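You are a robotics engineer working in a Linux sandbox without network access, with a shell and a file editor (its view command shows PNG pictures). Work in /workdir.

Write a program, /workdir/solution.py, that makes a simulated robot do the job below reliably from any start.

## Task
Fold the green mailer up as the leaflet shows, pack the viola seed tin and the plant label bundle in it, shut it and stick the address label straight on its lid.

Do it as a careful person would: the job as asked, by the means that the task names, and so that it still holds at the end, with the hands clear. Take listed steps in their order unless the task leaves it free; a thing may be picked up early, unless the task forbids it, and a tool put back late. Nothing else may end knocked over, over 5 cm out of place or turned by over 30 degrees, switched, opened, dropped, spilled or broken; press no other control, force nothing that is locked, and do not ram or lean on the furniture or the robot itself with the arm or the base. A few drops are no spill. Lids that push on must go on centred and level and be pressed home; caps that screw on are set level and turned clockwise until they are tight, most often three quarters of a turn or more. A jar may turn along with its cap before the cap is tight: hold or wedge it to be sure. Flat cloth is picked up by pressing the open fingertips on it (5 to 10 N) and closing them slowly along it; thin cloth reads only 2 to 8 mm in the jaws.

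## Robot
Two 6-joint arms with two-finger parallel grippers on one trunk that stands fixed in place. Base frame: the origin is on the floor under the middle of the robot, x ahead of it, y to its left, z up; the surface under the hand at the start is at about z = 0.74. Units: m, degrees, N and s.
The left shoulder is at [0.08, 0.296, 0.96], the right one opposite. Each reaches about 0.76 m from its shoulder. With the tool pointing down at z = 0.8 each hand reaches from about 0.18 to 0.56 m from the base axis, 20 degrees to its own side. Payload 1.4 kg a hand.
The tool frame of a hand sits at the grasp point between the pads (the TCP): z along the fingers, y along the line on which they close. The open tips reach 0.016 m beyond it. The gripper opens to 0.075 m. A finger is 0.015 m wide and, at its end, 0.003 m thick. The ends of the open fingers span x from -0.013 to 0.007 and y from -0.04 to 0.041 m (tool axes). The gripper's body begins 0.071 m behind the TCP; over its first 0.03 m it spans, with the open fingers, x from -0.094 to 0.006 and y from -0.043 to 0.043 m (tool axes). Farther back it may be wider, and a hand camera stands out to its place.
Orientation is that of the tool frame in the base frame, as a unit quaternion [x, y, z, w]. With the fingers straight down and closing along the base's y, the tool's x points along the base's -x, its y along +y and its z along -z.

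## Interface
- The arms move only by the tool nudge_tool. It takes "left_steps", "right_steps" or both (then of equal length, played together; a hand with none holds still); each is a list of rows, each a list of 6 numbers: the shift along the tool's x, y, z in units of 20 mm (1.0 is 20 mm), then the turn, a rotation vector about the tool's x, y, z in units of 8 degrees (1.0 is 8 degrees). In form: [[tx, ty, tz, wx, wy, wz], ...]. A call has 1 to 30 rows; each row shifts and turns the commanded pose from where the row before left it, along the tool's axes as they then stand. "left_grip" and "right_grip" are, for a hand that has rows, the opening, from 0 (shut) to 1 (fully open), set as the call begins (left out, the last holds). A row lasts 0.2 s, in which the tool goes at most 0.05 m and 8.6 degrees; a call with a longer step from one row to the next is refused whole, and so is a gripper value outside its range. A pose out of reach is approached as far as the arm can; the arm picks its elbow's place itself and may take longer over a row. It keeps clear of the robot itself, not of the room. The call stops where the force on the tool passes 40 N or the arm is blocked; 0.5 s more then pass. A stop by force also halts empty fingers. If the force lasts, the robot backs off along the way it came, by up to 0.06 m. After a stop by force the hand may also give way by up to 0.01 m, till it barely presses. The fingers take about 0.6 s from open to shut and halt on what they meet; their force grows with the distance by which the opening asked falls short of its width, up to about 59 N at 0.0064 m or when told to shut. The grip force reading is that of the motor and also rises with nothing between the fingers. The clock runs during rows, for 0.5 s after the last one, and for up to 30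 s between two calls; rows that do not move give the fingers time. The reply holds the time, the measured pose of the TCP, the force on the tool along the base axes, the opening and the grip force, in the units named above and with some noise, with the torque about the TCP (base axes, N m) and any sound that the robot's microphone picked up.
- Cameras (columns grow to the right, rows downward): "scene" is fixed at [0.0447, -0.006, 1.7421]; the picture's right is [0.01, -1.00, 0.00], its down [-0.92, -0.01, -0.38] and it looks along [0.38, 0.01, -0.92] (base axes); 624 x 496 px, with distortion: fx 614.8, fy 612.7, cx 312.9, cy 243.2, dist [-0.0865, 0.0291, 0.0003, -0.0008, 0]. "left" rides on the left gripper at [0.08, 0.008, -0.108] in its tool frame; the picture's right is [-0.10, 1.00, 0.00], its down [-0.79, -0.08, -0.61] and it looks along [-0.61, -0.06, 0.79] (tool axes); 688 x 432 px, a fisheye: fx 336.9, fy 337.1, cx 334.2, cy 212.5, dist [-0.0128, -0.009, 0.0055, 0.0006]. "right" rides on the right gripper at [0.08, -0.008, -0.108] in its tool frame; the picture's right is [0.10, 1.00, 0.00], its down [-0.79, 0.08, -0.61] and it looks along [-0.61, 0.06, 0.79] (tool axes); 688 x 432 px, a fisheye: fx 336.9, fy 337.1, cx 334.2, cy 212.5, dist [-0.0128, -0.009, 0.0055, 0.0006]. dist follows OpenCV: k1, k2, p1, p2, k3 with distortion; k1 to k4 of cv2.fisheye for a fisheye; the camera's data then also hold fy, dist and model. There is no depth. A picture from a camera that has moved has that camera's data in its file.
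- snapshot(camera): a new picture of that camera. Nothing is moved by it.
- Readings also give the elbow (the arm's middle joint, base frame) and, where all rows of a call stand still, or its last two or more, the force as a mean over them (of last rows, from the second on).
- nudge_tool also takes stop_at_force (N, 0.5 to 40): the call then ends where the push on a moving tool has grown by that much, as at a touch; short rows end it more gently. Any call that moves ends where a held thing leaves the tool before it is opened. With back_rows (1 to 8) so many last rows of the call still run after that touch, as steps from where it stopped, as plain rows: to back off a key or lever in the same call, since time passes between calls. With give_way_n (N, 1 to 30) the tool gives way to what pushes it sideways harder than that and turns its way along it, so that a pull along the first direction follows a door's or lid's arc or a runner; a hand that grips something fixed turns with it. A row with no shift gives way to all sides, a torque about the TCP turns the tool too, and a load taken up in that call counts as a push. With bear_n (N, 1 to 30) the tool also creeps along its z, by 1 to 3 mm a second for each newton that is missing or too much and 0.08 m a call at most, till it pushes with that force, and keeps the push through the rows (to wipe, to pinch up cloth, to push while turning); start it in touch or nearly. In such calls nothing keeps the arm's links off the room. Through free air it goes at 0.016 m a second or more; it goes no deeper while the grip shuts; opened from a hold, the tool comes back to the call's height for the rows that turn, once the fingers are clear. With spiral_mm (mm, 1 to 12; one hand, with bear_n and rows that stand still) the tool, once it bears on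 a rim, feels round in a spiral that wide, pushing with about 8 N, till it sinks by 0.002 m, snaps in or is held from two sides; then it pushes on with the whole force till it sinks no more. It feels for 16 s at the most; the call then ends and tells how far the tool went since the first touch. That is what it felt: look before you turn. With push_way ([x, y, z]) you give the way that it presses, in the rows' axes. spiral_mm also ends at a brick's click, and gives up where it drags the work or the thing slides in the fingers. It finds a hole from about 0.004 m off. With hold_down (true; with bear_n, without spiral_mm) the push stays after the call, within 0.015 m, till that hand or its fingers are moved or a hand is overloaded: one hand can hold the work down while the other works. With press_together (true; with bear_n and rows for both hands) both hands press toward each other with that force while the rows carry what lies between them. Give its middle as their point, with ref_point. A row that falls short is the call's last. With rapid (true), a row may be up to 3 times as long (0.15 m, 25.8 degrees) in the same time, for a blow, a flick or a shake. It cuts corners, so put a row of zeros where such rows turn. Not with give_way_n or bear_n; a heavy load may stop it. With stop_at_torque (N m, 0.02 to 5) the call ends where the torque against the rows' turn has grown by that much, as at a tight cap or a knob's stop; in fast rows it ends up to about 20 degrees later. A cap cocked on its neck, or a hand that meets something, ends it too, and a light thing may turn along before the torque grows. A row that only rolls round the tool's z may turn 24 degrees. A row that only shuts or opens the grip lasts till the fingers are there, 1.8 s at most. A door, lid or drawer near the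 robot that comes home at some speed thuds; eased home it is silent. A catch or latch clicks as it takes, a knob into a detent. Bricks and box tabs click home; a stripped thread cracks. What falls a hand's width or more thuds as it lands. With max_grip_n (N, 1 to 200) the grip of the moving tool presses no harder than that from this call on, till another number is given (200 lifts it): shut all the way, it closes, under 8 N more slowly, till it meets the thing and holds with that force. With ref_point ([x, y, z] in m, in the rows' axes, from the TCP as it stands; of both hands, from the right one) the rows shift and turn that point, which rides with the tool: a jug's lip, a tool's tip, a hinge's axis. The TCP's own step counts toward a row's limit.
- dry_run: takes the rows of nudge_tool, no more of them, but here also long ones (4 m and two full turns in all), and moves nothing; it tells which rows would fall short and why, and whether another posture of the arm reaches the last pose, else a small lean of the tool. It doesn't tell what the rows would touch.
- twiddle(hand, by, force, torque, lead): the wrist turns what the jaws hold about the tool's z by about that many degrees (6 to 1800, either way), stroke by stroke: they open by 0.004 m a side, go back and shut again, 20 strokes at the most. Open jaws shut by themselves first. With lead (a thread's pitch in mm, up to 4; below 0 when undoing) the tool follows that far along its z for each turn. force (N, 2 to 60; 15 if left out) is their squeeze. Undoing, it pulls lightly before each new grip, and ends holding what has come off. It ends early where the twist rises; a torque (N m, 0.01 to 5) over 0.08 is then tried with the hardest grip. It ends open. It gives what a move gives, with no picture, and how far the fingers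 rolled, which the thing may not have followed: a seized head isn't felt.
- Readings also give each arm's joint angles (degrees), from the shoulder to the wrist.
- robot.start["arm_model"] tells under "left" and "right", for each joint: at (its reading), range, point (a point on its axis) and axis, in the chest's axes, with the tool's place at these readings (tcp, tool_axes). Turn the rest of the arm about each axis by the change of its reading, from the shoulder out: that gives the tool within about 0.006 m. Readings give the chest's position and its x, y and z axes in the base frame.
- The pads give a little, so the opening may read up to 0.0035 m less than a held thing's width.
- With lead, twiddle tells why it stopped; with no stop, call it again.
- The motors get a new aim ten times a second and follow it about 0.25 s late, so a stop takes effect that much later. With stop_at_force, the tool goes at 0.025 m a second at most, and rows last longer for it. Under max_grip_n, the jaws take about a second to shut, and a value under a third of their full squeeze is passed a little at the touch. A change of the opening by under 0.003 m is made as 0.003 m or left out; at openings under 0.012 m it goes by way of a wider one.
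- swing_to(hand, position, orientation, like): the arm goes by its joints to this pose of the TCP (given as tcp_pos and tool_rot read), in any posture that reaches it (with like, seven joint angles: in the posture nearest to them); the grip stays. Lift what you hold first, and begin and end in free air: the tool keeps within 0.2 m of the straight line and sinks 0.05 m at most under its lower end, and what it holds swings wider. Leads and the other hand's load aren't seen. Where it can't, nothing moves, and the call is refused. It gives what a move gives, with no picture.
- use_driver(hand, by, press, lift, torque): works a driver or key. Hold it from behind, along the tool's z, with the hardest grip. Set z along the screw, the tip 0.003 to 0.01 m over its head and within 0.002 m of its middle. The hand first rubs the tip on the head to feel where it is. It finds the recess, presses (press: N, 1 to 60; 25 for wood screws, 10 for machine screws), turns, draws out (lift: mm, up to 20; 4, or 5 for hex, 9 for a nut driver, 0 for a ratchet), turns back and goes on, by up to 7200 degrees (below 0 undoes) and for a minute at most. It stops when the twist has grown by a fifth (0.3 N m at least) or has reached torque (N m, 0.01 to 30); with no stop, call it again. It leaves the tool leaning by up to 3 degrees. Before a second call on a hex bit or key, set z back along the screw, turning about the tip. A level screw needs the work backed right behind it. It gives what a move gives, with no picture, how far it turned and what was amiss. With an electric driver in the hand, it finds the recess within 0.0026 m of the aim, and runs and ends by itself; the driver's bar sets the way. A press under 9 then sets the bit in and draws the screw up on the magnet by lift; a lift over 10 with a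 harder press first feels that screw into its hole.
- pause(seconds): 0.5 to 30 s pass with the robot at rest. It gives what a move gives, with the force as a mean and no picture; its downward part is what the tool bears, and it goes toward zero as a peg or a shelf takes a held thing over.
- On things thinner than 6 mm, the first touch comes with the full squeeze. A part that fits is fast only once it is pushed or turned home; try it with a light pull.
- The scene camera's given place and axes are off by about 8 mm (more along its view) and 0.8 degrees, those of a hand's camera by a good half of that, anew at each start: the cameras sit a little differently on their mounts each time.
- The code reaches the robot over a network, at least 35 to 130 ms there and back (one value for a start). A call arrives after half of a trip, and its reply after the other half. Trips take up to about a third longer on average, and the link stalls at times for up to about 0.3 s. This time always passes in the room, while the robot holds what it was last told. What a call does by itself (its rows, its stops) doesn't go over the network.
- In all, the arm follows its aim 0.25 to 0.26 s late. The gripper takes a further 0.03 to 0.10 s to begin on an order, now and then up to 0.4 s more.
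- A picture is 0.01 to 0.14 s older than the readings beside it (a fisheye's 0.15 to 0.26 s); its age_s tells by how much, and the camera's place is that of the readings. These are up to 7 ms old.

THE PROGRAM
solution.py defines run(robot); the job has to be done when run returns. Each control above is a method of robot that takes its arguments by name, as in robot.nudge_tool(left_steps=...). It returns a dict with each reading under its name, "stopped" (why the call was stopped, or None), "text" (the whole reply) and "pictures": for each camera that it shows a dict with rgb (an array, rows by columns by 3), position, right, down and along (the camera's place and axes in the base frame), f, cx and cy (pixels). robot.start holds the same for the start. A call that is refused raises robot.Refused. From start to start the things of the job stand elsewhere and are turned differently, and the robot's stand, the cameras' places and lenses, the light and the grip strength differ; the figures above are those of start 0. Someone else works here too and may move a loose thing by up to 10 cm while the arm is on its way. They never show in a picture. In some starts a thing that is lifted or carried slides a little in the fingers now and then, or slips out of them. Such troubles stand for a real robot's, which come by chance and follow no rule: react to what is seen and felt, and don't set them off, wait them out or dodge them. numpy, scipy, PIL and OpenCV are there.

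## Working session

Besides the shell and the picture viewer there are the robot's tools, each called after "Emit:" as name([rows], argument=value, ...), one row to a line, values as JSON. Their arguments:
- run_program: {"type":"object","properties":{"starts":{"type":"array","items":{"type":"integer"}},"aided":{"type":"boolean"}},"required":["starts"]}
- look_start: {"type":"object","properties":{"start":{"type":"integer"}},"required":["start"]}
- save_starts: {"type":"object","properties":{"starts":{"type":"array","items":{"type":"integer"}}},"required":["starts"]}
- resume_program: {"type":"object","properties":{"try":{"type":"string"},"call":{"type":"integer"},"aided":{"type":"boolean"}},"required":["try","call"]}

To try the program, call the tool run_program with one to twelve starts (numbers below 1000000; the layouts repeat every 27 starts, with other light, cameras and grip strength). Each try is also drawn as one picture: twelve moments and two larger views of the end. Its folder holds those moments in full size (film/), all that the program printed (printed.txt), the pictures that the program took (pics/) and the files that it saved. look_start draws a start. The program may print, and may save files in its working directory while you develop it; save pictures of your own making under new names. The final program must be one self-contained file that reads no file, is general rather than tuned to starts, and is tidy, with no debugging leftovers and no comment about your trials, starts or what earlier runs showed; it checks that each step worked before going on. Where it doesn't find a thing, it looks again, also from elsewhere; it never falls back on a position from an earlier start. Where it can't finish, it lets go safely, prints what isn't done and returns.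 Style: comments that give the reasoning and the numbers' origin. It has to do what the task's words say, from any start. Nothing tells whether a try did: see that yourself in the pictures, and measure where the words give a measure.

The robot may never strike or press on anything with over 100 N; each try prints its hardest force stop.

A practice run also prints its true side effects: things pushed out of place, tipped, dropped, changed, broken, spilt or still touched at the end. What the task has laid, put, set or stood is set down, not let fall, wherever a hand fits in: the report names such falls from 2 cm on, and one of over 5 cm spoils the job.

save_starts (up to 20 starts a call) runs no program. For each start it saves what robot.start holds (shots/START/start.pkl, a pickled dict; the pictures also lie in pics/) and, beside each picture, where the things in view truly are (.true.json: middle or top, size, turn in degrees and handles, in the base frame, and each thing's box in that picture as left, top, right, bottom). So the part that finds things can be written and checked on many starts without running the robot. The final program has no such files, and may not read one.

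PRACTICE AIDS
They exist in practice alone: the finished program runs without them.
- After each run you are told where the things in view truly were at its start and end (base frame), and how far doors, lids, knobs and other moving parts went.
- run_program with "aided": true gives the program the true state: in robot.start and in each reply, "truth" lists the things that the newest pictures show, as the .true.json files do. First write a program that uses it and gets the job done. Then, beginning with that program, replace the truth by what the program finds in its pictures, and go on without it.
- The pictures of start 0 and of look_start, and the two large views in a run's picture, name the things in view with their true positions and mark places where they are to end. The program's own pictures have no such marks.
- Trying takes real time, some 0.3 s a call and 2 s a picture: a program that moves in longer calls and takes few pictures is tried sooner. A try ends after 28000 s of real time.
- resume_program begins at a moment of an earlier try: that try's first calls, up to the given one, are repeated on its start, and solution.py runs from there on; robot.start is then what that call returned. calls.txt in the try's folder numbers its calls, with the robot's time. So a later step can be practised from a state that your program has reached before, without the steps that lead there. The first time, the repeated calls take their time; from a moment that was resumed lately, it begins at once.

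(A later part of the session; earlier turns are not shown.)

```bash
cd /workdir && cat src/6_survey.py src/A_job.py
```

```text
# ---------------------------------------------------------------------------- the rest of the table

# patches are the rectangles that one sees from above, outermost first, with their colours. sure
# is the correlation that a clear view of the thing passes and nothing else on the table reaches.
Thing = namedtuple('Thing', 'name length width height sure patches')
TIN = Thing('viola seed tin', 85, 55, 17, 0.66, (
    (105, 75, (0.75, 0.75, 0.78)), (86, 56, (0.65, 0.55, 1.15)), (77, 47, (1.8, 1.85, 1.95)), (66, 24, (1.45, 1.45, 1.65))))
BUNDLE = Thing('plant label bundle', 120, 22, 16, 0.7, (
    (140, 46, (0.85, 0.85, 0.85)), (112, 23, (1.6, 1.5, 1.28)), (43, 23, (1.3, 1.05, 0.6))))
LABEL = Thing('address label', 85, 60, 75, 0.8, ((105, 100, (0.4, 0.45, 0.55)), (85, 60, (1.5, 1.6, 1.8))))
# Brightness, then two colour differences. These count for more, since shadows leave them alone.
OPPONENTS = np.array([[1, 1, 1], [5, 0, -5], [4, -8, 4]], np.float32).T

Sighting = namedtuple('Sighting', 'score frame shift yaw')  # the last two on the plane that was searched


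def ticks(span, step):
    count = int(span / step / 2)
    return step * np.arange(-count, count + 1)


def template(thing, step):
    along, across = (ticks(side, step) for side in thing.patches[0][:2])
    image = np.zeros((len(along), len(across), 3)) + thing.patches[0][2]
    for length, width, colour in thing.patches[1:]:
        cover = np.outer(*(np.clip((side / 2 - abs(t)) / step + 0.5, 0, 1) for side, t in ((length, along), (width, across))))
        image += cover[..., None] * (colour - image)
    return image.astype(np.float32) @ OPPONENTS


def locate(thing, picture, plane, reach):
    """What looks most like the thing, lying on that plane within reach of its origin. By
    correlation from coarse to fine."""
    colours, (origin, axes), yaw = picture.colours() @ OPPONENTS, plane, 0
    centre = origin + thing.height * axes[:, 2]
    for step, reach, turns in ((3, reach, ticks(180, 8)), (1, 6, ticks(12, 2)), (0.5, 2, ticks(3, 0.3))):
        model, found = template(thing, step), []
        along, across = (ticks(side + 2 * reach, step) for side in thing.patches[0][:2])
        flat = grid(along, across, [0]).reshape(len(along), len(across), 3)
        for turn in yaw + turns:
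            points = centre + flat @ (axes @ about(Z, turn)).T
            view = cv2.remap(colours, picture.pixels(points).astype(np.float32), None, cv2.INTER_LINEAR)
            scores = np.nan_to_num(cv2.matchTemplate(view, model, cv2.TM_CCOEFF_NORMED))
            row, column = np.unravel_index(scores.argmax(), scores.shape)
            found.append((scores.max(), turn, points[row + len(model) // 2, column + model.shape[1] // 2]))
        score, yaw, centre = max(found, key=lambda f: f[0])
    centre, yaw = centre - thing.height * axes[:, 2], (yaw + 90) % 180 - 90
    return Sighting(score, (centre, axes @ about(Z, yaw)), (centre - origin) @ axes, yaw)


class Room:
    """A map of the table: its edge, and what stands on it in three classes of height."""

    STEP = 5
    CELLS = np.stack(np.meshgrid(np.arange(110, 820, STEP), np.arange(-620, 620, STEP), TABLE_Z, indexing='ij'), -1)[:, :, 0]

    def __init__(self, pictures):
        """The pictures show the flat blank, which counts as bare table."""
        self.times_bare = sum(self.shown(picture, picture.table | picture.mailer) for picture in pictures)
        bare = ndimage.binary_opening(sum(self.shown(picture, picture.table) for picture in pictures) >= 2, iterations=4)
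        hull = cv2.convexHull(cv2.findNonZero(bare.astype(np.uint8)))
        self.top = cv2.fillConvexPoly(np.zeros(bare.shape, np.uint8), hull, 1) > 0
        self.outside = self.distances(self.top)
        self.places, self.obstacles = {}, {}

    def shown(self, picture, mask):
        """The cells that show within a mask, slivers aside."""
        return picture.lookup(cv2.morphologyEx(mask.astype(np.uint8), cv2.MORPH_OPEN, np.ones((7, 7))), self.CELLS).astype(int)

    def distances(self, inside):
        """From that region to each cell; negative within."""
        if not inside.any():
            return np.full(inside.shape, 1000.0)
        return self.STEP * (ndimage.distance_transform_edt(~inside) - ndimage.distance_transform_edt(inside) - 0.5 + inside)

    def under(self, thing, length, width, shift=0):
        if thing not in self.places:
            return np.zeros_like(self.top)
        origin, axes = self.places[thing]
        return (abs((self.CELLS - origin) @ axes - shift * X)[..., :2] < (length / 2, width / 2)).all(-1)

    def update(self, pictures):
        self.times_bare += sum(self.shown(picture, picture.table) for picture in pictures)
        covered = ndimage.binary_opening((self.times_bare < 2) & (self.outside < -10), iterations=2)
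        # The feeder stands behind and under the label, which sticks to whatever brushes it.
        feeder = self.distances(self.under(LABEL, 130, 122, 37) | self.under(LABEL, LABEL.length + 16, LABEL.width + 16))
        low = covered | self.under(TIN, TIN.length, TIN.width) | self.under(BUNDLE, BUNDLE.length, BUNDLE.width)
        # The table shows again behind what lies flat, but not behind a standing leaflet.
        tall = ndimage.binary_propagation(self.CELLS[..., 0] > 780, mask=covered & (feeder > 35)) & covered
        self.obstacles = {25: self.distances(low), LABEL.height: feeder, 400: self.distances(tall)}

    def lookup(self, field, points):
        cells = np.rint((points[..., :2] - self.CELLS[0, 0, :2]) / self.STEP).astype(int)
        return field[np.clip(cells[..., 0], 0, len(field) - 1), np.clip(cells[..., 1], 0, field.shape[1] - 1)]

    def clearance(self, points, credit=0):
        """From each point to the nearest obstacle. All but the low ones may be credited with more."""
        fields = self.lookup(np.stack(list(self.obstacles.values()), -1), points)
        heights = np.array(list(self.obstacles))
        return (np.maximum(fields, points[..., 2:] - TABLE_Z - heights + credit) + credit * (heights > 25)).min(-1)


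class Surveyor(Watcher):
    """Knows where the loose things lie."""

    def __init__(self, robot):
        super().__init__(robot)
        self.room, self.pictures = None, []
        self.loose = [TIN, BUNDLE, LABEL]

    def hand_for(self, thing):
        return self.right if thing is LABEL else self.left

    def notice(self, thing, pictures, reach=None):
        """Note where the thing is, from the first picture that shows it: within reach of where it
        was, or else anywhere on its hand's side of the table."""
        centre = self.room.places[thing][0] if reach else self.hand_for(thing).mirror @ vec(430, 270, 0)
        for picture in pictures:
            if picture.arm in (None, self.hand_for(thing)):
                sighting = locate(thing, picture, flat_frame(*centre[:2], 0), reach or 330)
                if sighting.score > thing.sure:
                    self.room.places[thing] = sighting.frame
                    return True
        return False

    def sight_at(self, thing, pictures, point, reach, turn=np.eye(3)):
        """The best sighting on a plane that is given in the mailer's frame."""
        origin, axes = self.mailer.frame
        return max((locate(thing, picture, (origin + axes @ point, axes @ turn), reach) for picture in pictures),
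                   key=lambda sighting: sighting.score)

    def search(self, thing):
        """Look from one place after another, high enough to pass over the open lid's wings."""
        arm = self.hand_for(thing)
        for x, y in ((260, 340), (420, 330), (500, 420), (330, 480), (480, 270), (260, 200)):
            self.go(arm, To(vec(x, y, 200), leaning(25 * (x > 400), 0)), frame=flat_frame(0, 0, 0), gap=OPEN, stride=35, still=1)
            if self.notice(thing, [self.picture(arm.name), self.picture('scene')]):
                return
        raise Trouble(f'the {thing.name} was not found')

    def survey(self):
        pictures = self.calibrate()
        self.room, self.pictures = Room(pictures), pictures[-1:]
        for thing in self.loose:
            if not self.notice(thing, sorted(pictures[::-1], key=lambda picture: picture.fisheye)[:10]):
                self.search(thing)
                self.park(self.hand_for(thing))
        self.room.update(self.pictures)

    def hover(self, thing, approach):
        """Bring the hand over the thing and look again just before touching it: it may have been moved."""
        arm = self.hand_for(thing)
        for _ in range(4):
            origin, axes = self.room.places[thing]
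            approach((origin, axes))
            if not self.notice(thing, [self.picture(arm.name)], 140):
                self.search(thing)
            elif norm(self.room.places[thing][0] - origin) < 15 and abs(self.room.places[thing][1][:, 0] @ axes[:, 1]) < 0.17:
                new = self.room.places[thing]
                return new[0], new[1] @ about(Z, 180 * (new[1][:, 0] @ axes[:, 0] < 0))
        raise Trouble(f'the {thing.name} could not be made out from close by')


# ---------------------------------------------------------------------------- the whole job

NOMINAL = (400, 0, 0)
POSE_TICKS = np.arange(260, 471, 10), np.arange(-195, 196, 15), np.arange(-36, 37, 4)
POSES, POSE_SHAPE = grid(*POSE_TICKS), tuple(map(len, POSE_TICKS))
# The room wanted at each joint's ends, and how much a degree less counts. A straight elbow has no
# reach left for a push; a wrist at its end merely holds the hand askew, which does no harm up to 30 degrees.
EASY_LOW, EASY_HIGH = JOINT_LOW + np.radians([5, 5, 25, 5, 5, 0]), JOINT_HIGH - np.radians([5, 5, 3, 5, 5, 0])
JOINT_WEIGHT = vec(1, 1, 0.35, 0.5, 0.5, 0.15)


def placed(points, poses):
    """Points of the mailer at its nominal pose, with the mailer at each of these poses."""
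    axes = Rotation.from_euler('z', poses[:, 2:], degrees=True).as_matrix()
    return (points - flat_frame(*NOMINAL)[0]) @ axes.transpose(0, 2, 1) + (poses * [1, 1, 0] + TABLE_Z * Z)[:, None]


def thinned(rows, step):
    """One row from each cell of that size."""
    return np.unique(np.rint(rows / step), axis=0, return_index=True)[1]


def cell_of(poses):
    cells = np.rint((poses - POSES[0]) / [ticks[1] - ticks[0] for ticks in POSE_TICKS]).astype(int)
    return np.ravel_multi_index(np.moveaxis(cells, -1, 0), POSE_SHAPE, mode='clip')


def steps_from(pose, free):
    """How many cells away each pose is, going through free ones only."""
    steps = np.full(POSE_SHAPE, np.inf)
    steps.flat[cell_of(pose)] = 0
    for _ in range(60):
        steps = np.minimum(steps, np.where(free.reshape(POSE_SHAPE), ndimage.minimum_filter(steps, 3) + 1, np.inf))
    return steps.ravel()


class Rehearsal(Labeller):
    """Goes through a step without the robot, to tell what it would be like with the mailer elsewhere."""

    def __init__(self, job, step, *arguments):
        self.__dict__.update(job.__dict__)
        self.left, self.right = self.arms = copy(job.left), copy(job.right)
        self.mailer, self.notes = Mailer(NOMINAL, job.mailer.angles), {arm: [] for arm in self.arms}
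        self.card = [self.mailer.dots()]
        self.move({arm: [READY._replace(push=0)] for arm in self.arms}, gap=OPEN / 2)
        step(self, *[getattr(self, a.name) if isinstance(a, Arm) else a for a in arguments])

    def move(self, paths, frame=None, tip=TIP, gap=None, **_):
        for arm, steps in paths.items():
            arm.gap = arm.gap if gap is None else gap
            for step in steps:
                end, tool, arm.push = arm.goal(step, frame or self.mailer.frame, arm.mirror @ tip)
                arm.aim = tcp, _ = end - tool @ arm.mirror @ tip, tool
                arm.q = arm.joints_for(tcp, tool)
                fingers = [[x, side * (arm.gap / 2 + y), z, r] for x, y, z, r in FINGER_BALLS for side in (-1, 1)]
                balls = np.vstack([fingers, HAND_BALLS])
                balls[:, :3] = tcp + balls[:, :3] @ tool.T
                self.notes[arm].append((tcp, tool, balls, chest_guards(*arm.command(arm.q, arm.push, arm.mirror @ tip))))

    def look(self, *_):
        self.mailer, self.expected = self.mailer.with_angles(**self.expected), {}
        self.card.append(self.mailer.dots())

    def picture(self, camera):
        pass

    def sight_at(self, *_):
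        return Sighting(0, None, np.zeros(3), 0)

    def press_side(self, arm):
        pass

    def call(self, control, **arguments):
        pass

    def check(self, ok, complaint):
        pass

    def costs(self, poses, reaching_in=False):
        """For each pose, the sum of the squares of what is lacking in reach and in room."""
        if len(poses) > 600:  # in batches, to spare memory
            return np.concatenate([self.costs(part, reaching_in) for part in np.array_split(poses, 20)])
        card, elbow_room = np.vstack(self.card), 55 * reaching_in
        card = card[thinned(card, 22)]
        lacks = [0.5 * (22 + elbow_room - self.room.clearance(placed(card, poses), elbow_room).min(1)),
                 0.5 * (10 + self.room.lookup(self.room.outside, placed(self.mailer.edges[0, :4, 0], poses)).max(1))]
        turns, standing = Rotation.from_euler('z', poses[:, 2:], degrees=True).as_matrix(), KDTree(self.card[0])
        for arm, notes in self.notes.items():
            tcps, tools, balls, guards = map(np.array, zip(*notes))
            some = thinned(np.c_[tcps, 150 * tools.reshape(-1, 9)], 30)
            hand = placed(tcps[some], poses), turns[:, None] @ tools[some]
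            q, motor = arm.joints_for(*hand), arm.motor(*hand)
            beyond = np.degrees(np.maximum(EASY_LOW - q, q - EASY_HIGH)).max(1)
            lacks += list((JOINT_WEIGHT * beyond + 0.5 * np.maximum(beyond - 32, 0)).T)
            lacks.append(0.5 * (14 - arm.chest_room(placed(guards[some].reshape(-1, 3), poses).reshape(len(poses), -1, 4, 3)).min(1)))
            balls = balls.reshape(-1, 4)
            balls = balls[thinned(balls, 16)]
            lacks.append(0.5 * (10 - (self.room.clearance(placed(balls[:, :3], poses)) - balls[:, 3]).min(1)))
            lacks.append(0.5 * (10 + MOTOR_RADIUS - self.room.clearance(motor).min(1)))
            # Where the motor stands depends on the way to the shoulder, so it may meet the upright lid.
            beside_lid = (motor - (poses * [1, 1, 0] + TABLE_Z * Z)[:, None]) @ turns + self.mailer.frame[0]
            lacks.append(0.5 * (4 + 11 * reaching_in + MOTOR_RADIUS - standing.query(beside_lid, distance_upper_bound=50)[0].min(1)))
            pressing = balls[balls[:, 2] < TABLE_Z + 12, :3]
            lacks.append(0.5 * (15 + self.room.lookup(self.room.outside, placed(pressing, poses)).max(1, initial=-99)))
        self.lacks = np.maximum(lacks, 0)
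        return (self.lacks ** 2).sum(0)


class Job(Labeller):

    def __init__(self, robot):
        super().__init__(robot)
        self.done = []

    def place_for(self, step, options, reaching_in=False):
        """Shift the mailer to where that step has reach and room enough, unless it has so here.
        options are the arguments that the step may be given, each with a cost of its own; the best
        of them is returned."""
        for thing in self.loose:
            self.notice(thing, self.pictures, 130)
        self.room.update(self.pictures)
        needs, costs = [(Rehearsal(self, step, *option), extra) for option, extra in options.items()], None
        for patience in (9, 30, 80, np.inf):  # each further shift has to be worth more
            staying = [need.costs(self.mailer.pose[None], reaching_in)[0] + extra for need, extra in needs]
            self.planned(needs[np.argmin(staying)][0], self.mailer.pose, reaching_in)
            if min(staying) < patience:
                break
            if costs is None:  # a shift misses by about a cell, so the neighbours count too
                costs = np.min([ndimage.uniform_filter(need.costs(POSES, reaching_in).reshape(POSE_SHAPE), 3) + extra
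                                for need, extra in needs], 0).ravel()
            if not self.shift(costs, min(staying) - patience):
                break
        return list(options)[np.argmin(staying)]

    def shift(self, costs, limit):
        """To the pose that costs least, round what is in the way; not if that costs over the limit."""
        ways = self.ways_to_shift()
        trials = [Rehearsal(self, *way, vec(*NOMINAL)) for way in ways]
        at_end = np.array([trial.costs(POSES) for trial in trials])
        card = trials[0].card[0][thinned(trials[0].card[0], 22)]
        room = self.room.clearance(placed(card, POSES)).min(1)
        free = room >= min(18, room[cell_of(self.mailer.pose)])
        away = steps_from(self.mailer.pose, free)
        costs = costs + at_end.min(0) / 2 + (away / 9) ** 2 + norm((POSES - NOMINAL) / (40, 60, 16)) ** 2
        goal = POSES[costs.argmin()]
        if costs.min() > limit + 3:
            return False
        to_go = steps_from(goal, free) + norm((POSES - goal) / (100, 100, 30))
        for _ in range(3):
            here = self.mailer.pose
            straight = free[cell_of(here + np.linspace(0.15, 1, 12)[:, None, None] * (POSES - here))].all(0)
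            efforts = at_end + [trial.costs(here[None]) for trial in trials]
            best = np.where(straight, to_go + np.sqrt(at_end.min(0)) / 10, np.inf).argmin()
            self.planned(None, POSES[best], goal)
            way, *how = ways[efforts[:, best].argmin()]
            way(self, *how, POSES[best])
            if to_go[best] < 2:
                break
        return True

    def planned(self, *_):
        pass

    def report(self, text):
        print(text)

    def room_at(self, arm, step):
        centres, radii = arm.balls(arm.joints_at(step, self.mailer.frame))
        return (self.room.clearance(centres) - radii).min()

    def withdraw(self):
        """Take the push out, let go of the card and draw the hands back along their fingers, then
        out to the sides. A hand that cannot go yet tries again once the other has gone."""
        for arm in self.arms:
            arm.resync(arm.sent)
        for arm in 2 * sorted(self.arms, key=lambda arm: arm is self.carrier()):
            try:
                self.move({hand: [To(rows=4)] for hand in self.arms})
                point, turn = arm.local(arm.aim, self.mailer.frame, TIP)
                if point[2] < 100 or point[1] < 150 and point[2] < 230:
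                    ways = [To(point - back * turn[:, 2] + up * Z) for back, up in ((70, 10), (50, 40), (30, 70))]
                    self.go(arm, To(rows=2), max(ways, key=lambda way: min(15, self.room_at(arm, way))), stride=12,
                            gap=None if arm is self.carrier() else min(OPEN, arm.gap + 14))
                u, v, z = self.at(arm)
                self.go(arm, To(vec(u, max(v, READY.point[1]), max(z, 100))))
            except Trouble as trouble:
                self.report(f'While backing off: {trouble}.')
                arm.resync(arm.sent)

    def back_off(self):
        """After a mishap the creases may be anywhere, so it takes a good look."""
        if self.room is None:
            return self.park(*self.arms)
        self.withdraw()
        for arm in self.arms:
            self.settle(arm)
        self.look(*self.side_views(*[arm for arm in self.arms if arm is not self.carrier()]), unsure=True)

    def give_up(self):
        if self.room is not None:
            self.withdraw()
            if self.carrier():
                self.put_back()
        self.park(*self.arms)

    def attempt(self, title, step, options, tries=5):
        for count in range(tries):
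            try:
                if count:
                    self.back_off()
                if step in (Job.survey, Job.pack, Job.label):  # these see to the mailer's place themselves
                    step(self, *next(iter(options)))
                else:
                    step(self, *self.place_for(step, options))
                self.done.append(title)
                return
            except Trouble as trouble:
                self.report(f'While trying to {title}: {trouble}.')
        raise Trouble(f'{tries} tries to {title} failed')

    def steps(self):
        """Each with the arguments that it may be given: where there is a choice, either hand."""
        left, right = {(self.left,): 0}, {(self.right,): 0}
        either, now = {**left, **right}, {arm: self.angles(arm) for arm in self.arms}
        open_sides = {(arm,): 0 for arm in self.arms if arm.own('outer') not in self.locked}
        begun = {(arm,): 0 for arm, in open_sides if now[arm]['top'] + now[arm]['inner'] > 12}
        # A wing that was prised up is flattened again by the hand that folds the back wall by it.
        by_wing = {(arm,): 40 * (now[self.other(arm)]['wing'] > 12) for arm in self.arms}
        return [('find everything', Job.survey, {(): 0}),
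                ('lift the back wall', Job.lift_back_wall, by_wing),
                ('fold the back wall', Job.overfold_back_wall, by_wing),
                ('fold the front wall', Job.fold_front_wall, either),
                ('fold the right ears', Job.fold_ears, right),
                ('fold the left ears', Job.fold_ears, left),
                ('fold one side wall', Job.fold_side, begun or open_sides),
                ('fold the other side wall', Job.fold_side, open_sides),
                ('pack the seed tin', Job.pack, {(TIN,): 0}),
                ('pack the label bundle', Job.pack, {(BUNDLE,): 0}),
                ('fold the tuck flap', Job.fold_tuck, either),
                ('fold the left wing', Job.fold_wing, left),
                ('fold the right wing', Job.fold_wing, right),
                ('shut the lid', Job.shut, either),
                ('stick on the label', Job.label, {(): 0})]

    def finish(self):
        try:
            while len(self.done) < len(self.steps()):
                self.attempt(*self.steps()[len(self.done)])
            print('The mailer is folded, packed, shut and labelled.')
        except (Trouble, ArithmeticError, ValueError, cv2.error) as trouble:
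            print(f'Giving up: {trouble}. Not done:', ', '.join(title for title, *_ in self.steps() if title not in self.done))
            with suppress(Trouble):
                self.give_up()


def run(robot):
    Job(robot).finish()
```

```bash
cd /workdir && cat src/7_fold.py | head -260
```

```text
# ---------------------------------------------------------------------------- folding

PAD = vec(5, OPEN / 2, 16)  # the front corner of the outer finger's pad, with the jaws open
READY = To(vec(-20, 195, 120), leaning(10, -25))  # beside the mailer, with all of it in view
OVERLOOK = To(vec(-15, 180, 190), leaning(0, -25, -90))  # from there the front wall is not seen edge-on
SIDE_HOLD = To(vec(-15, 89.5, 30), leaning(40, 0))  # leaning well clear of the upright lid


def finger(offset):
    """The end of the finger that stands this far out along the closing line."""
    return vec(-3, offset, 16)


def jaws_on(panel, u, v, approach, flip=1, **angles):
    """Jaws on a panel's point, coming from a given direction."""
    return spot(panel, u, v, **angles), pointing(-unit(approach), -flip * facing(panel, **angles))


def flap_in_line(parent, approach, **angles):
    """The angle at which a side flap of that panel points along the approach."""
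    return np.degrees(np.arctan2(approach @ facing(parent, **angles), approach[1]))


class Holder(Surveyor):
    """Holding the mailer still, and shifting it."""

    def stand_by(self, arms, place):
        """Near the chest, or when much turned, the mailer's own frame would be a poor guide."""
        x, y, yaw = self.mailer.pose
        frame = flat_frame(max(x, 350), y, np.clip(yaw, -15, 15))
        self.move({arm: [place._replace(push=0)] for arm in arms}, frame=frame, stride=35)
        for arm in arms:
            if norm(self.at(arm, frame=frame) - place.point) > 6:  # the count of the command has gone astray
                self.settle(arm)
                self.go(arm, place, frame=frame)

    def ready(self, *arms):
        self.stand_by(arms, READY)

    def side_views(self, *arms):
        """Pictures from above the side walls; the hands end ready."""
        self.ready(*arms)
        self.stand_by(arms, OVERLOOK)
        pictures = [self.picture(arm.name) for arm in arms]
        self.ready(*arms)
        return pictures

    def pin(self, arm, u, v, turn, force, gap=41, via=()):
        """Press the card on the table with both fingertips; one alone would let it swivel."""
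        if arm.push.any():
            self.unpin(arm)
        self.go(arm, *via, To(vec(u, v, 28), turn), gap=gap, stride=30)
        self.go(arm, To(vec(u, v, 11)), To(vec(u, v, 3), rows=3), To(push=-force * Z, rows=5))
        self.look()
        self.check(norm(self.at(arm)[:2] - (u, v)) < 20, 'the mailer was not under the hand')

    def unpin(self, arm, *then):
        self.go(arm, To(push=0), To(self.aimed_at(arm) + 24 * Z), *then)

    def hold_floor(self, arm, u=8, v=33, turn=leaning(34, -6), gap=41):
        """In over the side, between the ears, leaning away from the upright lid."""
        self.pin(arm, u, v, turn, 13, gap, via=[To(vec(-30, 150, 100), turn), To(vec(u - 28, v, 90))])

    def leave_floor(self, arm):
        self.unpin(arm, To(vec(-20, 45, 90)), To(vec(-25, 150, 105)))
        self.ready(arm)

    def grip_side(self, arm):
        """Pinch a finished side wall, which is 9 mm thick."""
        self.go(arm, To(SIDE_HOLD.point + vec(-40, 0, 70), SIDE_HOLD.turn), gap=36, stride=30)
        self.go(arm, To(SIDE_HOLD.point + vec(-10, 0, 30)), SIDE_HOLD, stride=12, still=1)
        self.pinch(arm, 40, between=(6, 13))

    def hold_side(self, arm):
        self.grip_side(arm)
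        self.go(arm, To(push=-14 * Z))
        self.look()

    def leave_side(self, arm):
        point = self.at(arm)
        self.go(arm, To(point + 3 * Z, push=0, rows=3))
        self.go(arm, To(rows=2), To(vec(point[0] - 30, point[1], 95)), gap=30)
        self.ready(arm)

    def slide(self, arm, pose):
        """Move the tray by a side wall."""
        self.stand_by([self.other(arm)], READY._replace(point=READY.point + norm(pose[:2] - self.mailer.pose[:2]) * Y))
        self.grip_side(arm)
        point, turn = arm.local(arm.true_pose(arm.q), self.mailer.frame, TIP)
        self.mailer = Mailer(pose, self.mailer.angles)
        self.go(arm, To(point + 2 * Z, turn), stride=15, still=1)
        self.leave_side(arm)
        self.ready(self.other(arm))
        self.look()

    def drag(self, grip, lean, pose):
        """Slide the blank under a fingertip on each side. It trails, so the hands go a little farther."""
        (origin, axes), goal = self.mailer.frame, flat_frame(*pose)
        ends = {arm: arm.mirror @ axes.T @ (goal[0] + goal[1] @ arm.mirror @ grip - origin) for arm in self.arms}
        rows = 4 + int(max(norm(end - grip) for end in ends.values()) / 12)
        turn = leaning(lean, -20, -80)
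        self.move({arm: [To(grip + vec(0, 30, 80), turn), To(grip + 30 * Z)] for arm in ends}, gap=0, stride=35)
        self.move({arm: [To(grip + 11 * Z), To(grip + 3 * Z, rows=2), To(push=-6 * Z)] for arm in ends})
        self.move({arm: [To(push=3.5 * unit(end - grip) - 6 * Z),
                         To(end + 7 * unit(end - grip) + 3 * Z, arm.mirror @ axes.T @ goal[1] @ arm.mirror @ turn, rows=rows),
                         To(rows=2), To(end + 3 * Z, push=-4 * Z), To(push=0), To(end + 40 * Z)] for arm, end in ends.items()})
        self.mailer = Mailer(pose, self.mailer.angles)
        self.ready(*self.arms)
        self.look()

    def ways_to_shift(self):
        """Each is a method and its arguments, to which the new pose is to be added."""
        if self.mailer.angles['lid'] > 80:
            return [(Holder.drag, vec(0, 62, 61), lean) for lean in (0, 18)]
        finished = [(Holder.slide, arm) for arm in self.arms if arm.own('outer') in self.locked]
        back = self.mailer.angles['back']
        grips = [(vec(0, 135, 0), lean) for lean in (0, 18) if lean or back < 60]
        grips += [(vec(82, 112, 0), lean) for lean in (0, 18) if back < 8]
        return finished or [(Holder.drag, *grip) for grip in grips]


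class Folder(Holder):
    """The folds. Card springs back to about 0.6 of the farthest it was held for 15 s, so each
    crease is taken far past its place and held there."""

    def prise(self, arm, panel, u, edge, lean, shares, farthest, thrust, lift):
        """Card that lies flat cannot be pinched. Pushed against its cut edge, a pad has friction
        enough to lift it and set a first fold. shares say how the creases split that fold."""
        helper = self.other(arm)
        bearing = helper.push[2] * Z
        self.go(arm, To(vec(u, edge + 30, 90)), To(vec(u, edge + 10, 30), leaning(lean, -14, 15)), tip=PAD, gap=OPEN, stride=30)
        self.go(arm, To(vec(u, edge + 4, 7)), To(vec(u, edge + 4, -1), push=-2 * Z, rows=3), tip=PAD, still=1)
        self.expect(arm, **{name: 0.45 * share * farthest for name, share in shares.items()})
        # The fingertip may stick on the table short of the edge; too hard a push makes it jump over.
        for force in (3, 5, 7, 9):
            self.move({arm: [To(vec(u, edge - 3, -1), push=vec(0, -force, -2.5), rows=3)],
                       helper: [To(push=bearing - force / 3 * Y, rows=3)]}, tip=PAD, still=1)
            if self.at(arm, PAD)[1] < edge - 1 - 0.45 * force:  # the arm bends 0.45 mm a newton unread
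                break
        self.mark(f'edge{force}')
        self.move({arm: [To(push=vec(0, -thrust, -2), rows=3)], helper: [To(push=bearing - thrust / 2 * Y, rows=3)]}, tip=PAD)
        # From 30 degrees on friction matters less and less, and the thrust fades.
        slopes = np.arange(0, farthest + 1, 7)
        thrusts = thrust * np.interp(slopes, (35, 80), (1, 0.3))
        self.move({arm: [To(spot(panel, u, edge, 0, **{name: share * a for name, share in shares.items()}) - 3 * Z,
                            push=about(X, a) @ vec(0, -t, lift), rows=1) for a, t in zip(slopes, thrusts)],
                   helper: [To(push=bearing - t * np.cos(np.radians(a)) / 2 * Y, rows=1) for a, t in zip(slopes, thrusts)]},
                  tip=PAD)
        self.mark('prised')
        self.move({arm: [To(self.at(arm, PAD) + vec(0, 20, 12), push=0), To(vec(u, edge + 25, 85))],
                   helper: [To(push=bearing, rows=2)]}, tip=PAD)
        self.look()

    def edge_height(self, arm, panel, u, edge):
        return spot(panel, u, edge, 0, **self.angles(arm))[2]

    def prise_up(self, arm, panel, u, edge, *how):
        """Until a finger fits under the edge."""
        for shift in (0, -6, 6, 0):
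            if self.edge_height(arm, panel, u, edge) < 14:
                self.prise(arm, panel, u + shift, edge, *how)
        self.check(self.edge_height(arm, panel, u, edge) >= 14, f'the {arm.own(panel)} flap would not lift')

    def grip_flap(self, arm, grip, edge, squeeze, gap=24):
        """Bring the lower finger in under the edge of a prised flap, then pinch it."""
        lower = TIP - gap / 2 * np.sign(grip.turn[2, 1]) * Y
        under = vec(edge[0], edge[1] + 3, max(edge[2] - 12, 7))
        end = grip.point + grip.turn @ (lower - TIP)
        self.go(arm, To(under + vec(0, 22, 45), grip.turn), To(under + vec(0, 10, 5)), tip=lower, gap=gap)
        self.go(arm, To(under), To(np.r_[end[:2], max(end[2], 6)]), tip=lower, stride=8, still=1)
        self.pinch(arm, squeeze, grip._replace(rows=3))

    def grip_raised(self, arm, grip, squeeze, gap, away, middle):
        """Along the fingers onto a flap that stands clear of the table. It need not lie in line
        with them: the jaws pass on both sides of its middle and bend it into line as they shut."""
        _, closing, fingers = grip.turn.T
        astride = grip.point + closing * (closing @ (middle - grip.point))
        self.go(arm, To(astride - away * fingers, grip.turn), gap=gap)
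        self.go(arm, To(astride), stride=11, still=1)
        self.pinch(arm, squeeze, grip._replace(rows=3))

    def let_go(self, arm, gap, away):
        point, turn = arm.local(arm.aim, self.mailer.frame, TIP)
        self.go(arm, To(rows=2), To(point - away * turn[:, 2]), gap=gap)

    # ------------------------------------------------------------------------ back and front walls

    @staticmethod
    def on_wing(wall, push=None, slant=-0.1, lid=-3):
        """Jaws on the lid's wing, whose crease turns as the wall rises so that the wrist need not."""
        angles, approach = dict(back=wall, lid=lid), unit(vec(slant, 0.8, 0.6))
        return To(*jaws_on('wing', 170, 102, approach, wing=flap_in_line('lid', approach, **angles), **angles), push)

    def grip_wing(self, arm, squeeze=22):
        now = self.angles(arm)
        self.grip_raised(arm, self.on_wing(now['back'], slant=0, lid=now['lid']), squeeze, 41, 75, spot('wing', 175, 118, **now))
        return now['back']

    def lift_back_wall(self, arm):
        """By the lid's wing, which is a long lever: 3.3 N there yields the wall's crease."""
        helper, wall = self.other(arm), self.angles(arm)['back']
        if wall > 35:
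            return
        if wall < 8 and self.edge_height(arm, 'wing', 178, 133.7) < 14:
            self.pin(helper, 150, 40, leaning(15, -25, -90), 18, gap=30, via=[To(vec(60, 100, 90))])
            self.prise_up(arm, 'wing', 178, 133.7, 15, dict(wing=1), 77, 13, 4)
        self.pin(helper, 5, 45, leaning(22, -8, -90), 17, gap=0)
        if wall < 8:
            self.grip_flap(arm, self.on_wing(0, lid=0), spot('wing', 175, 133.7, 0, **self.angles(arm)), 22)
        else:
            self.grip_wing(arm)
        self.expect(arm, back=48, wing=12)
        self.go(arm, *[self.on_wing(a, min(3.3, a / 4) * facing('back', back=a)) for a in np.linspace(wall, 98, 14)[1:]],
                stride=10)
        self.hold_still(arm, 8)
        self.go(arm, *[self.on_wing(a, (a - 56) / 13 * facing('back', back=a)) for a in np.linspace(98, 56, 6)])
        self.let_go(arm, 45, 60)
        self.unpin(helper, To(vec(-10, 120, 80)))
        self.ready(*self.arms)
        self.confirm(arm, back=30)

    def overfold_back_wall(self, arm):
        """The lid comes down over the floor, so the helper holds its own side flap. The push goes
        downward as soon as it can, which keeps the blank from turning."""
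        def pressing(wall, share=1.0):
            across = 3.3 * facing('back', back=wall)
            down = -3.5 / max(0.58, abs(np.cos(np.radians(wall)))) * Z
            return self.on_wing(wall, share * (across + np.clip((wall - 95) / 25, 0, 1) * (down - across)), slant=0)

        helper = self.other(arm)
        self.pin(helper, 10, 140, leaning(12, -30), 17, gap=0)
        wall = self.grip_wing(arm)
        self.expect(arm, back=88, lid=4, wing=-4, back_ear=-15, back_ear_r=-15)
        self.go(arm, *[pressing(a, min(1, (a - wall) / 40)) for a in np.linspace(wall, 166, 17)[1:]], stride=10, still=1)
        self.hold_still(arm, 20)
        self.go(arm, *[pressing(a, (a - 98) / 68) for a in np.linspace(166, 98, 10)])
        self.let_go(arm, 45, 60)
        self.unpin(helper)
        self.ready(*self.arms)
        self.confirm(arm, back=78)

    @staticmethod
    def on_ear(wall, flip=1, slant=0.0):
        approach = unit(vec(slant, 0.8, 0.6))
        return To(*jaws_on('front_ear', -88, 108, approach, flip, front=wall,
                           front_ear=flap_in_line('front', approach, front=wall)))

    def grip_ear(self, arm, *how):
        now = self.angles(arm)
        self.grip_raised(arm, self.on_ear(now['front'], *how), 50, 38, 55, spot('front_ear', -88, 122, **now))
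        return now['front']

    def lift_front_wall(self, arm):
        """By its ear. The wrist's roll ends at 104 degrees."""
        wall = self.angles(arm)['front']
        if wall < 15:
            self.grip_flap(arm, self.on_ear(0), spot('front_ear', -85, 138, 0, **self.angles(arm)), 50)
        else:
            self.grip_ear(arm)
        self.expect(arm, front=50, front_ear=25)
```

```bash
cd /workdir && cat src/7_fold.py | tail -n +261
```

```text
        self.go(arm, *[self.on_ear(a, slant=max(0, a - 80) / 200) for a in np.linspace(wall, 104, 14)[1:]], stride=10, still=1)
        self.hold_still(arm, 0.5)
        self.go(arm, *[self.on_ear(a) for a in np.linspace(90, 56, 5)])
        self.let_go(arm, 34, 55)
        self.confirm(arm, front=35)

    def fold_front_wall(self, arm):
        """Once it is lifted, the same hold with the hand half a turn back takes the wall as far as it goes."""
        helper = self.other(arm)
        if self.angles(arm)['front'] < 15 and self.edge_height(arm, 'front_ear', -78, 138) < 14:
            self.pin(helper, -76, 108, leaning(16, -20, -90), 14, gap=26)  # in line with the thrust
            self.prise_up(arm, 'front_ear', -78, 138, 10, dict(front_ear=1), 77, 10, 2.5)
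            self.unpin(helper)
        self.hold_floor(helper, 18, 40, leaning(27, 0), OPEN)
        if self.angles(arm)['front'] < 35:
            self.lift_front_wall(arm)
        wall = self.grip_ear(arm, -1, -0.15)
        self.expect(arm, front=85, front_ear=0)
        self.go(arm, *[self.on_ear(a, -1, -0.15) for a in np.linspace(wall, 160, 14)[1:]], stride=10, still=1)
        self.hold_still(arm, 20)
        self.go(arm, *[self.on_ear(a, -1, -0.15) for a in np.linspace(160, 97, 8)[1:]])
        self.let_go(arm, 45, 60)
        self.ready(arm)
        self.leave_floor(helper)
        self.confirm(arm, *self.side_views(*self.arms), front=72)

    # ------------------------------------------------------------------------ ears

    def fold_ear(self, arm, wall):
        """Sweep the ear round with the shut fingertips until it nearly lies on its wall."""
        ear, lean = wall + '_ear', min(self.angles(arm)[wall], 82)  # the first touch pushes the wall out
        # At the back, the lean keeps the hand's body from getting behind the lid's wing.
        u, turn, farthest, force = (78.5, leaning(38, -35, 25), 168, 2.5) if wall == 'back' else (-78.5, leaning(0, -22), 152, 2)

        def behind(angle, share=0.0, radius=34, off=5):
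            angles = {wall: lean, ear: angle}
            return To(spot(ear, u, EAR_V + radius, -off, **angles), turn, share * force * facing(ear, **angles))

        first = min(-15, self.angles(arm)[ear])  # the wall's overfold has bent it back
        outside = behind(first, 0, 75, 12)
        self.go(arm, To(outside.point + 50 * Z, turn), outside, behind(first, 0, 34, 12), gap=0)
        self.expect(arm, **{wall: 72, ear: 95})
        self.go(arm, *[behind(a, 1) for a in np.linspace(10, farthest, 15)], still=1)
        self.mark(ear)
        self.wait(15)
        clear = behind(80, 0, 34, 25)
        self.go(arm, *[behind(a, (a - 90) / 75) for a in np.linspace(farthest, 90, 5)], clear,
                To(clear.point + vec(-20 * (u > 0), 30, 50)))
        self.confirm(arm, *self.side_views(arm), **{ear: 78})

    def fold_ears(self, arm):
        self.hold_floor(self.other(arm))
        for wall in ('front', 'back'):
            if self.angles(arm)[wall + '_ear'] < 78:
                self.fold_ear(arm, wall)
        self.leave_floor(self.other(arm))

    # ------------------------------------------------------------------------ side walls

    def seat_front_wall(self, arm):
        """A folded crease stays anywhere within some 20 degrees, and the ears' sweep pushed it out."""
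        def outside(wall, force=0):
            return To(spot('front', -98.5, 62, -5, front=wall), leaning(15, -20), force * X)

        start = outside(min(75, self.angles(arm)['front']) - 25)
        self.expect(arm, front=86)
        self.go(arm, To(start.point + vec(0, 30, 60), start.turn), start, outside(80, 1), outside(95, 2), gap=0, still=1)
        self.mark('seat')
        self.go(arm, To(start.point + 10 * X, push=0), To(start.point + vec(0, 40, 60)), READY)

    def seat_back_wall(self, arm):
        """By the wing, and a little short of upright, which keeps the wing out of the side flap's way."""
        now = self.angles(arm)
        self.grip_wing(arm, 50)
        if now['wing'] > 8:
            self.expect(arm, wing=-4)
            self.go(arm, *[self.on_wing(now['back'], 0, slant, now['lid']) for slant in (0.25, 0.5, 0.65)], stride=6, still=1)
            self.hold_still(arm, 8)
        self.expect(arm, back=83)
        self.go(arm, self.on_wing(91, facing('back', back=91), 0.1, 4), stride=6, still=2)
        self.mark('seat')
        self.go(arm, self.on_wing(83, 0, 0.1, 5), stride=6)
        self.let_go(arm, 30, 70)
        self.ready(arm)

    def push_lid_back(self, arm):
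        """Once a side wall holds the back wall, a push on the wing bends both it and the lid backward."""
        now = self.angles(arm)

        def before(share, force, off=4):
            angles = dict(back=88, lid=now['lid'] - share * (now['lid'] + 22), wing=now['wing'] - share * (now['wing'] + 25))
            return To(spot('wing', 170, 116, THICKNESS + off, **angles), leaning(28, -22), -force * facing('wing', **angles))

        start = before(0, 0, 20)
        self.go(arm, To(start.point + vec(-15, 25, 55), start.turn), start, gap=0)
        self.expect(arm, lid=-2, wing=-6)
        self.go(arm, *[before(share, 5 * share) for share in np.linspace(0.2, 1, 5)], still=1)
        self.mark('lid')
        self.wait(8)
        self.go(arm, before(0.5, 0), To(vec(20, 135, 130)), READY)

    def make_way(self, arm):
        """The ears only lie level, under the side wall's fold, while their walls are near upright.
        And the side flap, which reaches to u = 50, has to rise in front of the wing."""
        for _ in range(3):
            now, fixed = self.angles(arm), self.other(arm).own('outer') in self.locked
            in_the_way = spot('wing', 173, 133.7, **now)[0] < 54
            needs = [(self.seat_front_wall, now['front'] < 84 and not fixed),
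                     (self.seat_back_wall, (now['back'] < 80 or in_the_way) and not fixed),
                     (self.push_lid_back, in_the_way and fixed)]
            if not any(needed for _, needed in needs):
                return
            for remedy, needed in needs:
                if needed:
                    remedy(arm)
            self.look()

    def raise_side(self, arm):
        """Curl the rim up, pinch it and stand the whole flap up, which folds the outer wall's foot."""
        def on_rim(outer, curl, force=0):
            angles = dict(outer=outer, top=curl / 2, inner=curl / 2)
            point, turn = jaws_on('inner', 0, 200, folded('inner', angles)[1][:, 1], **angles)
            return To(point, turn @ about(Y, -22), force * facing('outer', **angles))

        # The two creases at the wall's top are half as stiff as its foot's, so they take most of it.
        self.prise_up(arm, 'inner', -6, RIM_V, 22, dict(outer=0.16, top=0.42, inner=0.42), 84, 8, 2.2)
        now = self.angles(arm)
        if self.edge_height(arm, 'inner', 0, RIM_V) > 42:
            outer, curl = now['outer'], min(now['top'] + now['inner'], 110 - now['outer'])
            grip = on_rim(outer, curl)._replace(point=spot('inner', 0, 200, **now))
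            self.grip_raised(arm, grip, 30, 38, 50, spot('inner', 0, 210, **now))
        else:
            outer, curl, grip = 0, 36, on_rim(0, 36)
            self.go(arm, To(vec(-8, 245, 70), grip.turn), To(vec(-8, 245, 30)), To(vec(-8, 235, 9)), To(vec(0, 203, 9), rows=3),
                    tip=TIP - 19 * np.sign(grip.turn[2, 1]) * Y, gap=38)
            self.go(arm, grip._replace(rows=3), still=1)
            self.pinch(arm, 30)
        self.expect(arm, outer=38, top=10, inner=8, wing=now['wing'])
        self.go(arm, *[on_rim(outer + t * (88 - outer), np.interp(t, [0, 0.57, 1], [curl, 0.4 * curl, 6]), 2)
                       for t in np.linspace(0, 1, 12)[1:]], still=1)
        self.hold_still(arm, 0.5)
        self.go(arm, *[on_rim(a, 12) for a in (75, 62, 52)])
        self.let_go(arm, 50, 50)
        self.confirm(arm, outer=30)

    def roll_side(self, arm):
        """The inner finger pushes the flap upright and bends it over; then the jaws straddle the wall,
        slide down it and squeeze it double, and a push down clicks the tabs into the floor."""
        def behind(outer, curl, force=3):
            angles = dict(outer=outer, top=curl - 15, inner=15)
            return To(spot('inner', 0, INNER_V + 18, -3, **angles), leaning(31, -28), force * facing('inner', **angles))

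        now = self.angles(arm)
        curl = np.clip(now['top'] + now['inner'] - 10, 17, 90)
        start = behind(min(50, now['outer'] + 4), curl)
        self.go(arm, To(start.point + vec(0, 45, 50), start.turn), To(start.point + vec(0, 30, -5)),
                To(start.point + vec(0, 5, -3)), tip=finger(-26.5), gap=49.5)
        self.expect(arm, outer=90, top=82, inner=98)
        self.go(arm, *[behind(a, curl + 3) for a in (55, 70, 85, 92)], *[behind(92, a, 5.5) for a in np.linspace(curl, 105, 6)[1:]],
                tip=finger(-26.5), still=1)
        self.mark('arc')
        self.go(arm, To(vec(0, 94, 48), leaning(31, -20), vec(0, -1, -3), 3), tip=finger(18), gap=36, still=1)
        self.go(arm, To(vec(0, 95, 24), leaning(31, -6), vec(0, -1, -2), 4), To(vec(0, 95, 17), leaning(31, 0), 0, 2),
                tip=finger(18), still=1)
        self.mark('down')
        for squeeze in (12, 12, 18):
            self.go(arm, To(vec(0, 90, 15), rows=3), gap=0, still=5)
            self.mark('squeezed')
            # A hard squeeze locks the layers by friction. Jaws that have jammed do not take a new limit.
            self.go(arm, gap=0, squeeze=squeeze, still=2)
            for force in (10, 16, 22):
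                if arm.squeeze < 25 and self.sounds.count('click') < 2:
                    self.go(arm, To(vec(0, 90, 14), push=-force * Z, rows=2), still=1)
                    self.mark(force)
            if self.sounds.count('click') >= 2:
                break
            self.go(arm, To(push=0))
            self.go(arm, To(rows=2), To(vec(0, 90, 18)), gap=12.5)
        self.leave_side(arm)

    def press_side(self, arm):
        """Tabs that have caught but not clicked go home under a push on the wall's inner top edge."""
        top = vec(-8, 87.5, 63)
        self.go(arm, To(top + vec(-15, 30, 50), leaning(20, -5, -90)), To(top + 12 * Z), gap=0)
        self.go(arm, To(top, rows=3))
        for force in (12, 20):
            self.go(arm, To(push=-force * Z, rows=4), still=1)
            self.mark(f'press{force}')
        self.unpin(arm, To(top + vec(-20, 60, 50)))
        self.ready(arm)

    def lock_side(self, arm):
        def standing():
            now = self.angles(arm)
            return now['outer'] > 80 and now['top'] + now['inner'] > 160

        self.sounds = ''
        if not standing():
            self.roll_side(arm)
        if self.sounds.count('click') < 2:
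            self.confirm(arm, *self.side_views(arm))
            self.check(standing(), f'the {arm.name} wall sprang open again')
            self.press_side(arm)
            self.check('click' in self.sounds, f'the tabs of the {arm.name} wall did not click')
        self.lock(arm, outer=90, top=82, inner=98, front_ear=90, back_ear=90)

    def fold_side(self, arm):
        helper = self.other(arm)
        if self.angles(arm)['outer'] < 22 and min(self.angles(arm)[ear] for ear in ('front_ear', 'back_ear')) < 65:
            self.fold_ears(arm)
        if helper.own('outer') in self.locked:
            self.hold_side(helper)
        else:
            self.hold_floor(helper)
        if self.angles(arm)['outer'] < 30:
            self.make_way(arm)
            self.raise_side(arm)
        if self.angles(arm)['outer'] < 70:
            self.make_way(arm)
        if helper.own('outer') not in self.locked:  # on the floor it would be in the way
            self.pin(helper, 0, 130, leaning(32, -12), 12, via=[To(vec(-25, 40, 90)), To(vec(-25, 130, 90))])
        self.lock_side(arm)
        if helper.own('outer') in self.locked:
            self.leave_side(helper)
        else:
            self.unpin(helper)
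            self.ready(helper)
        self.look()
```

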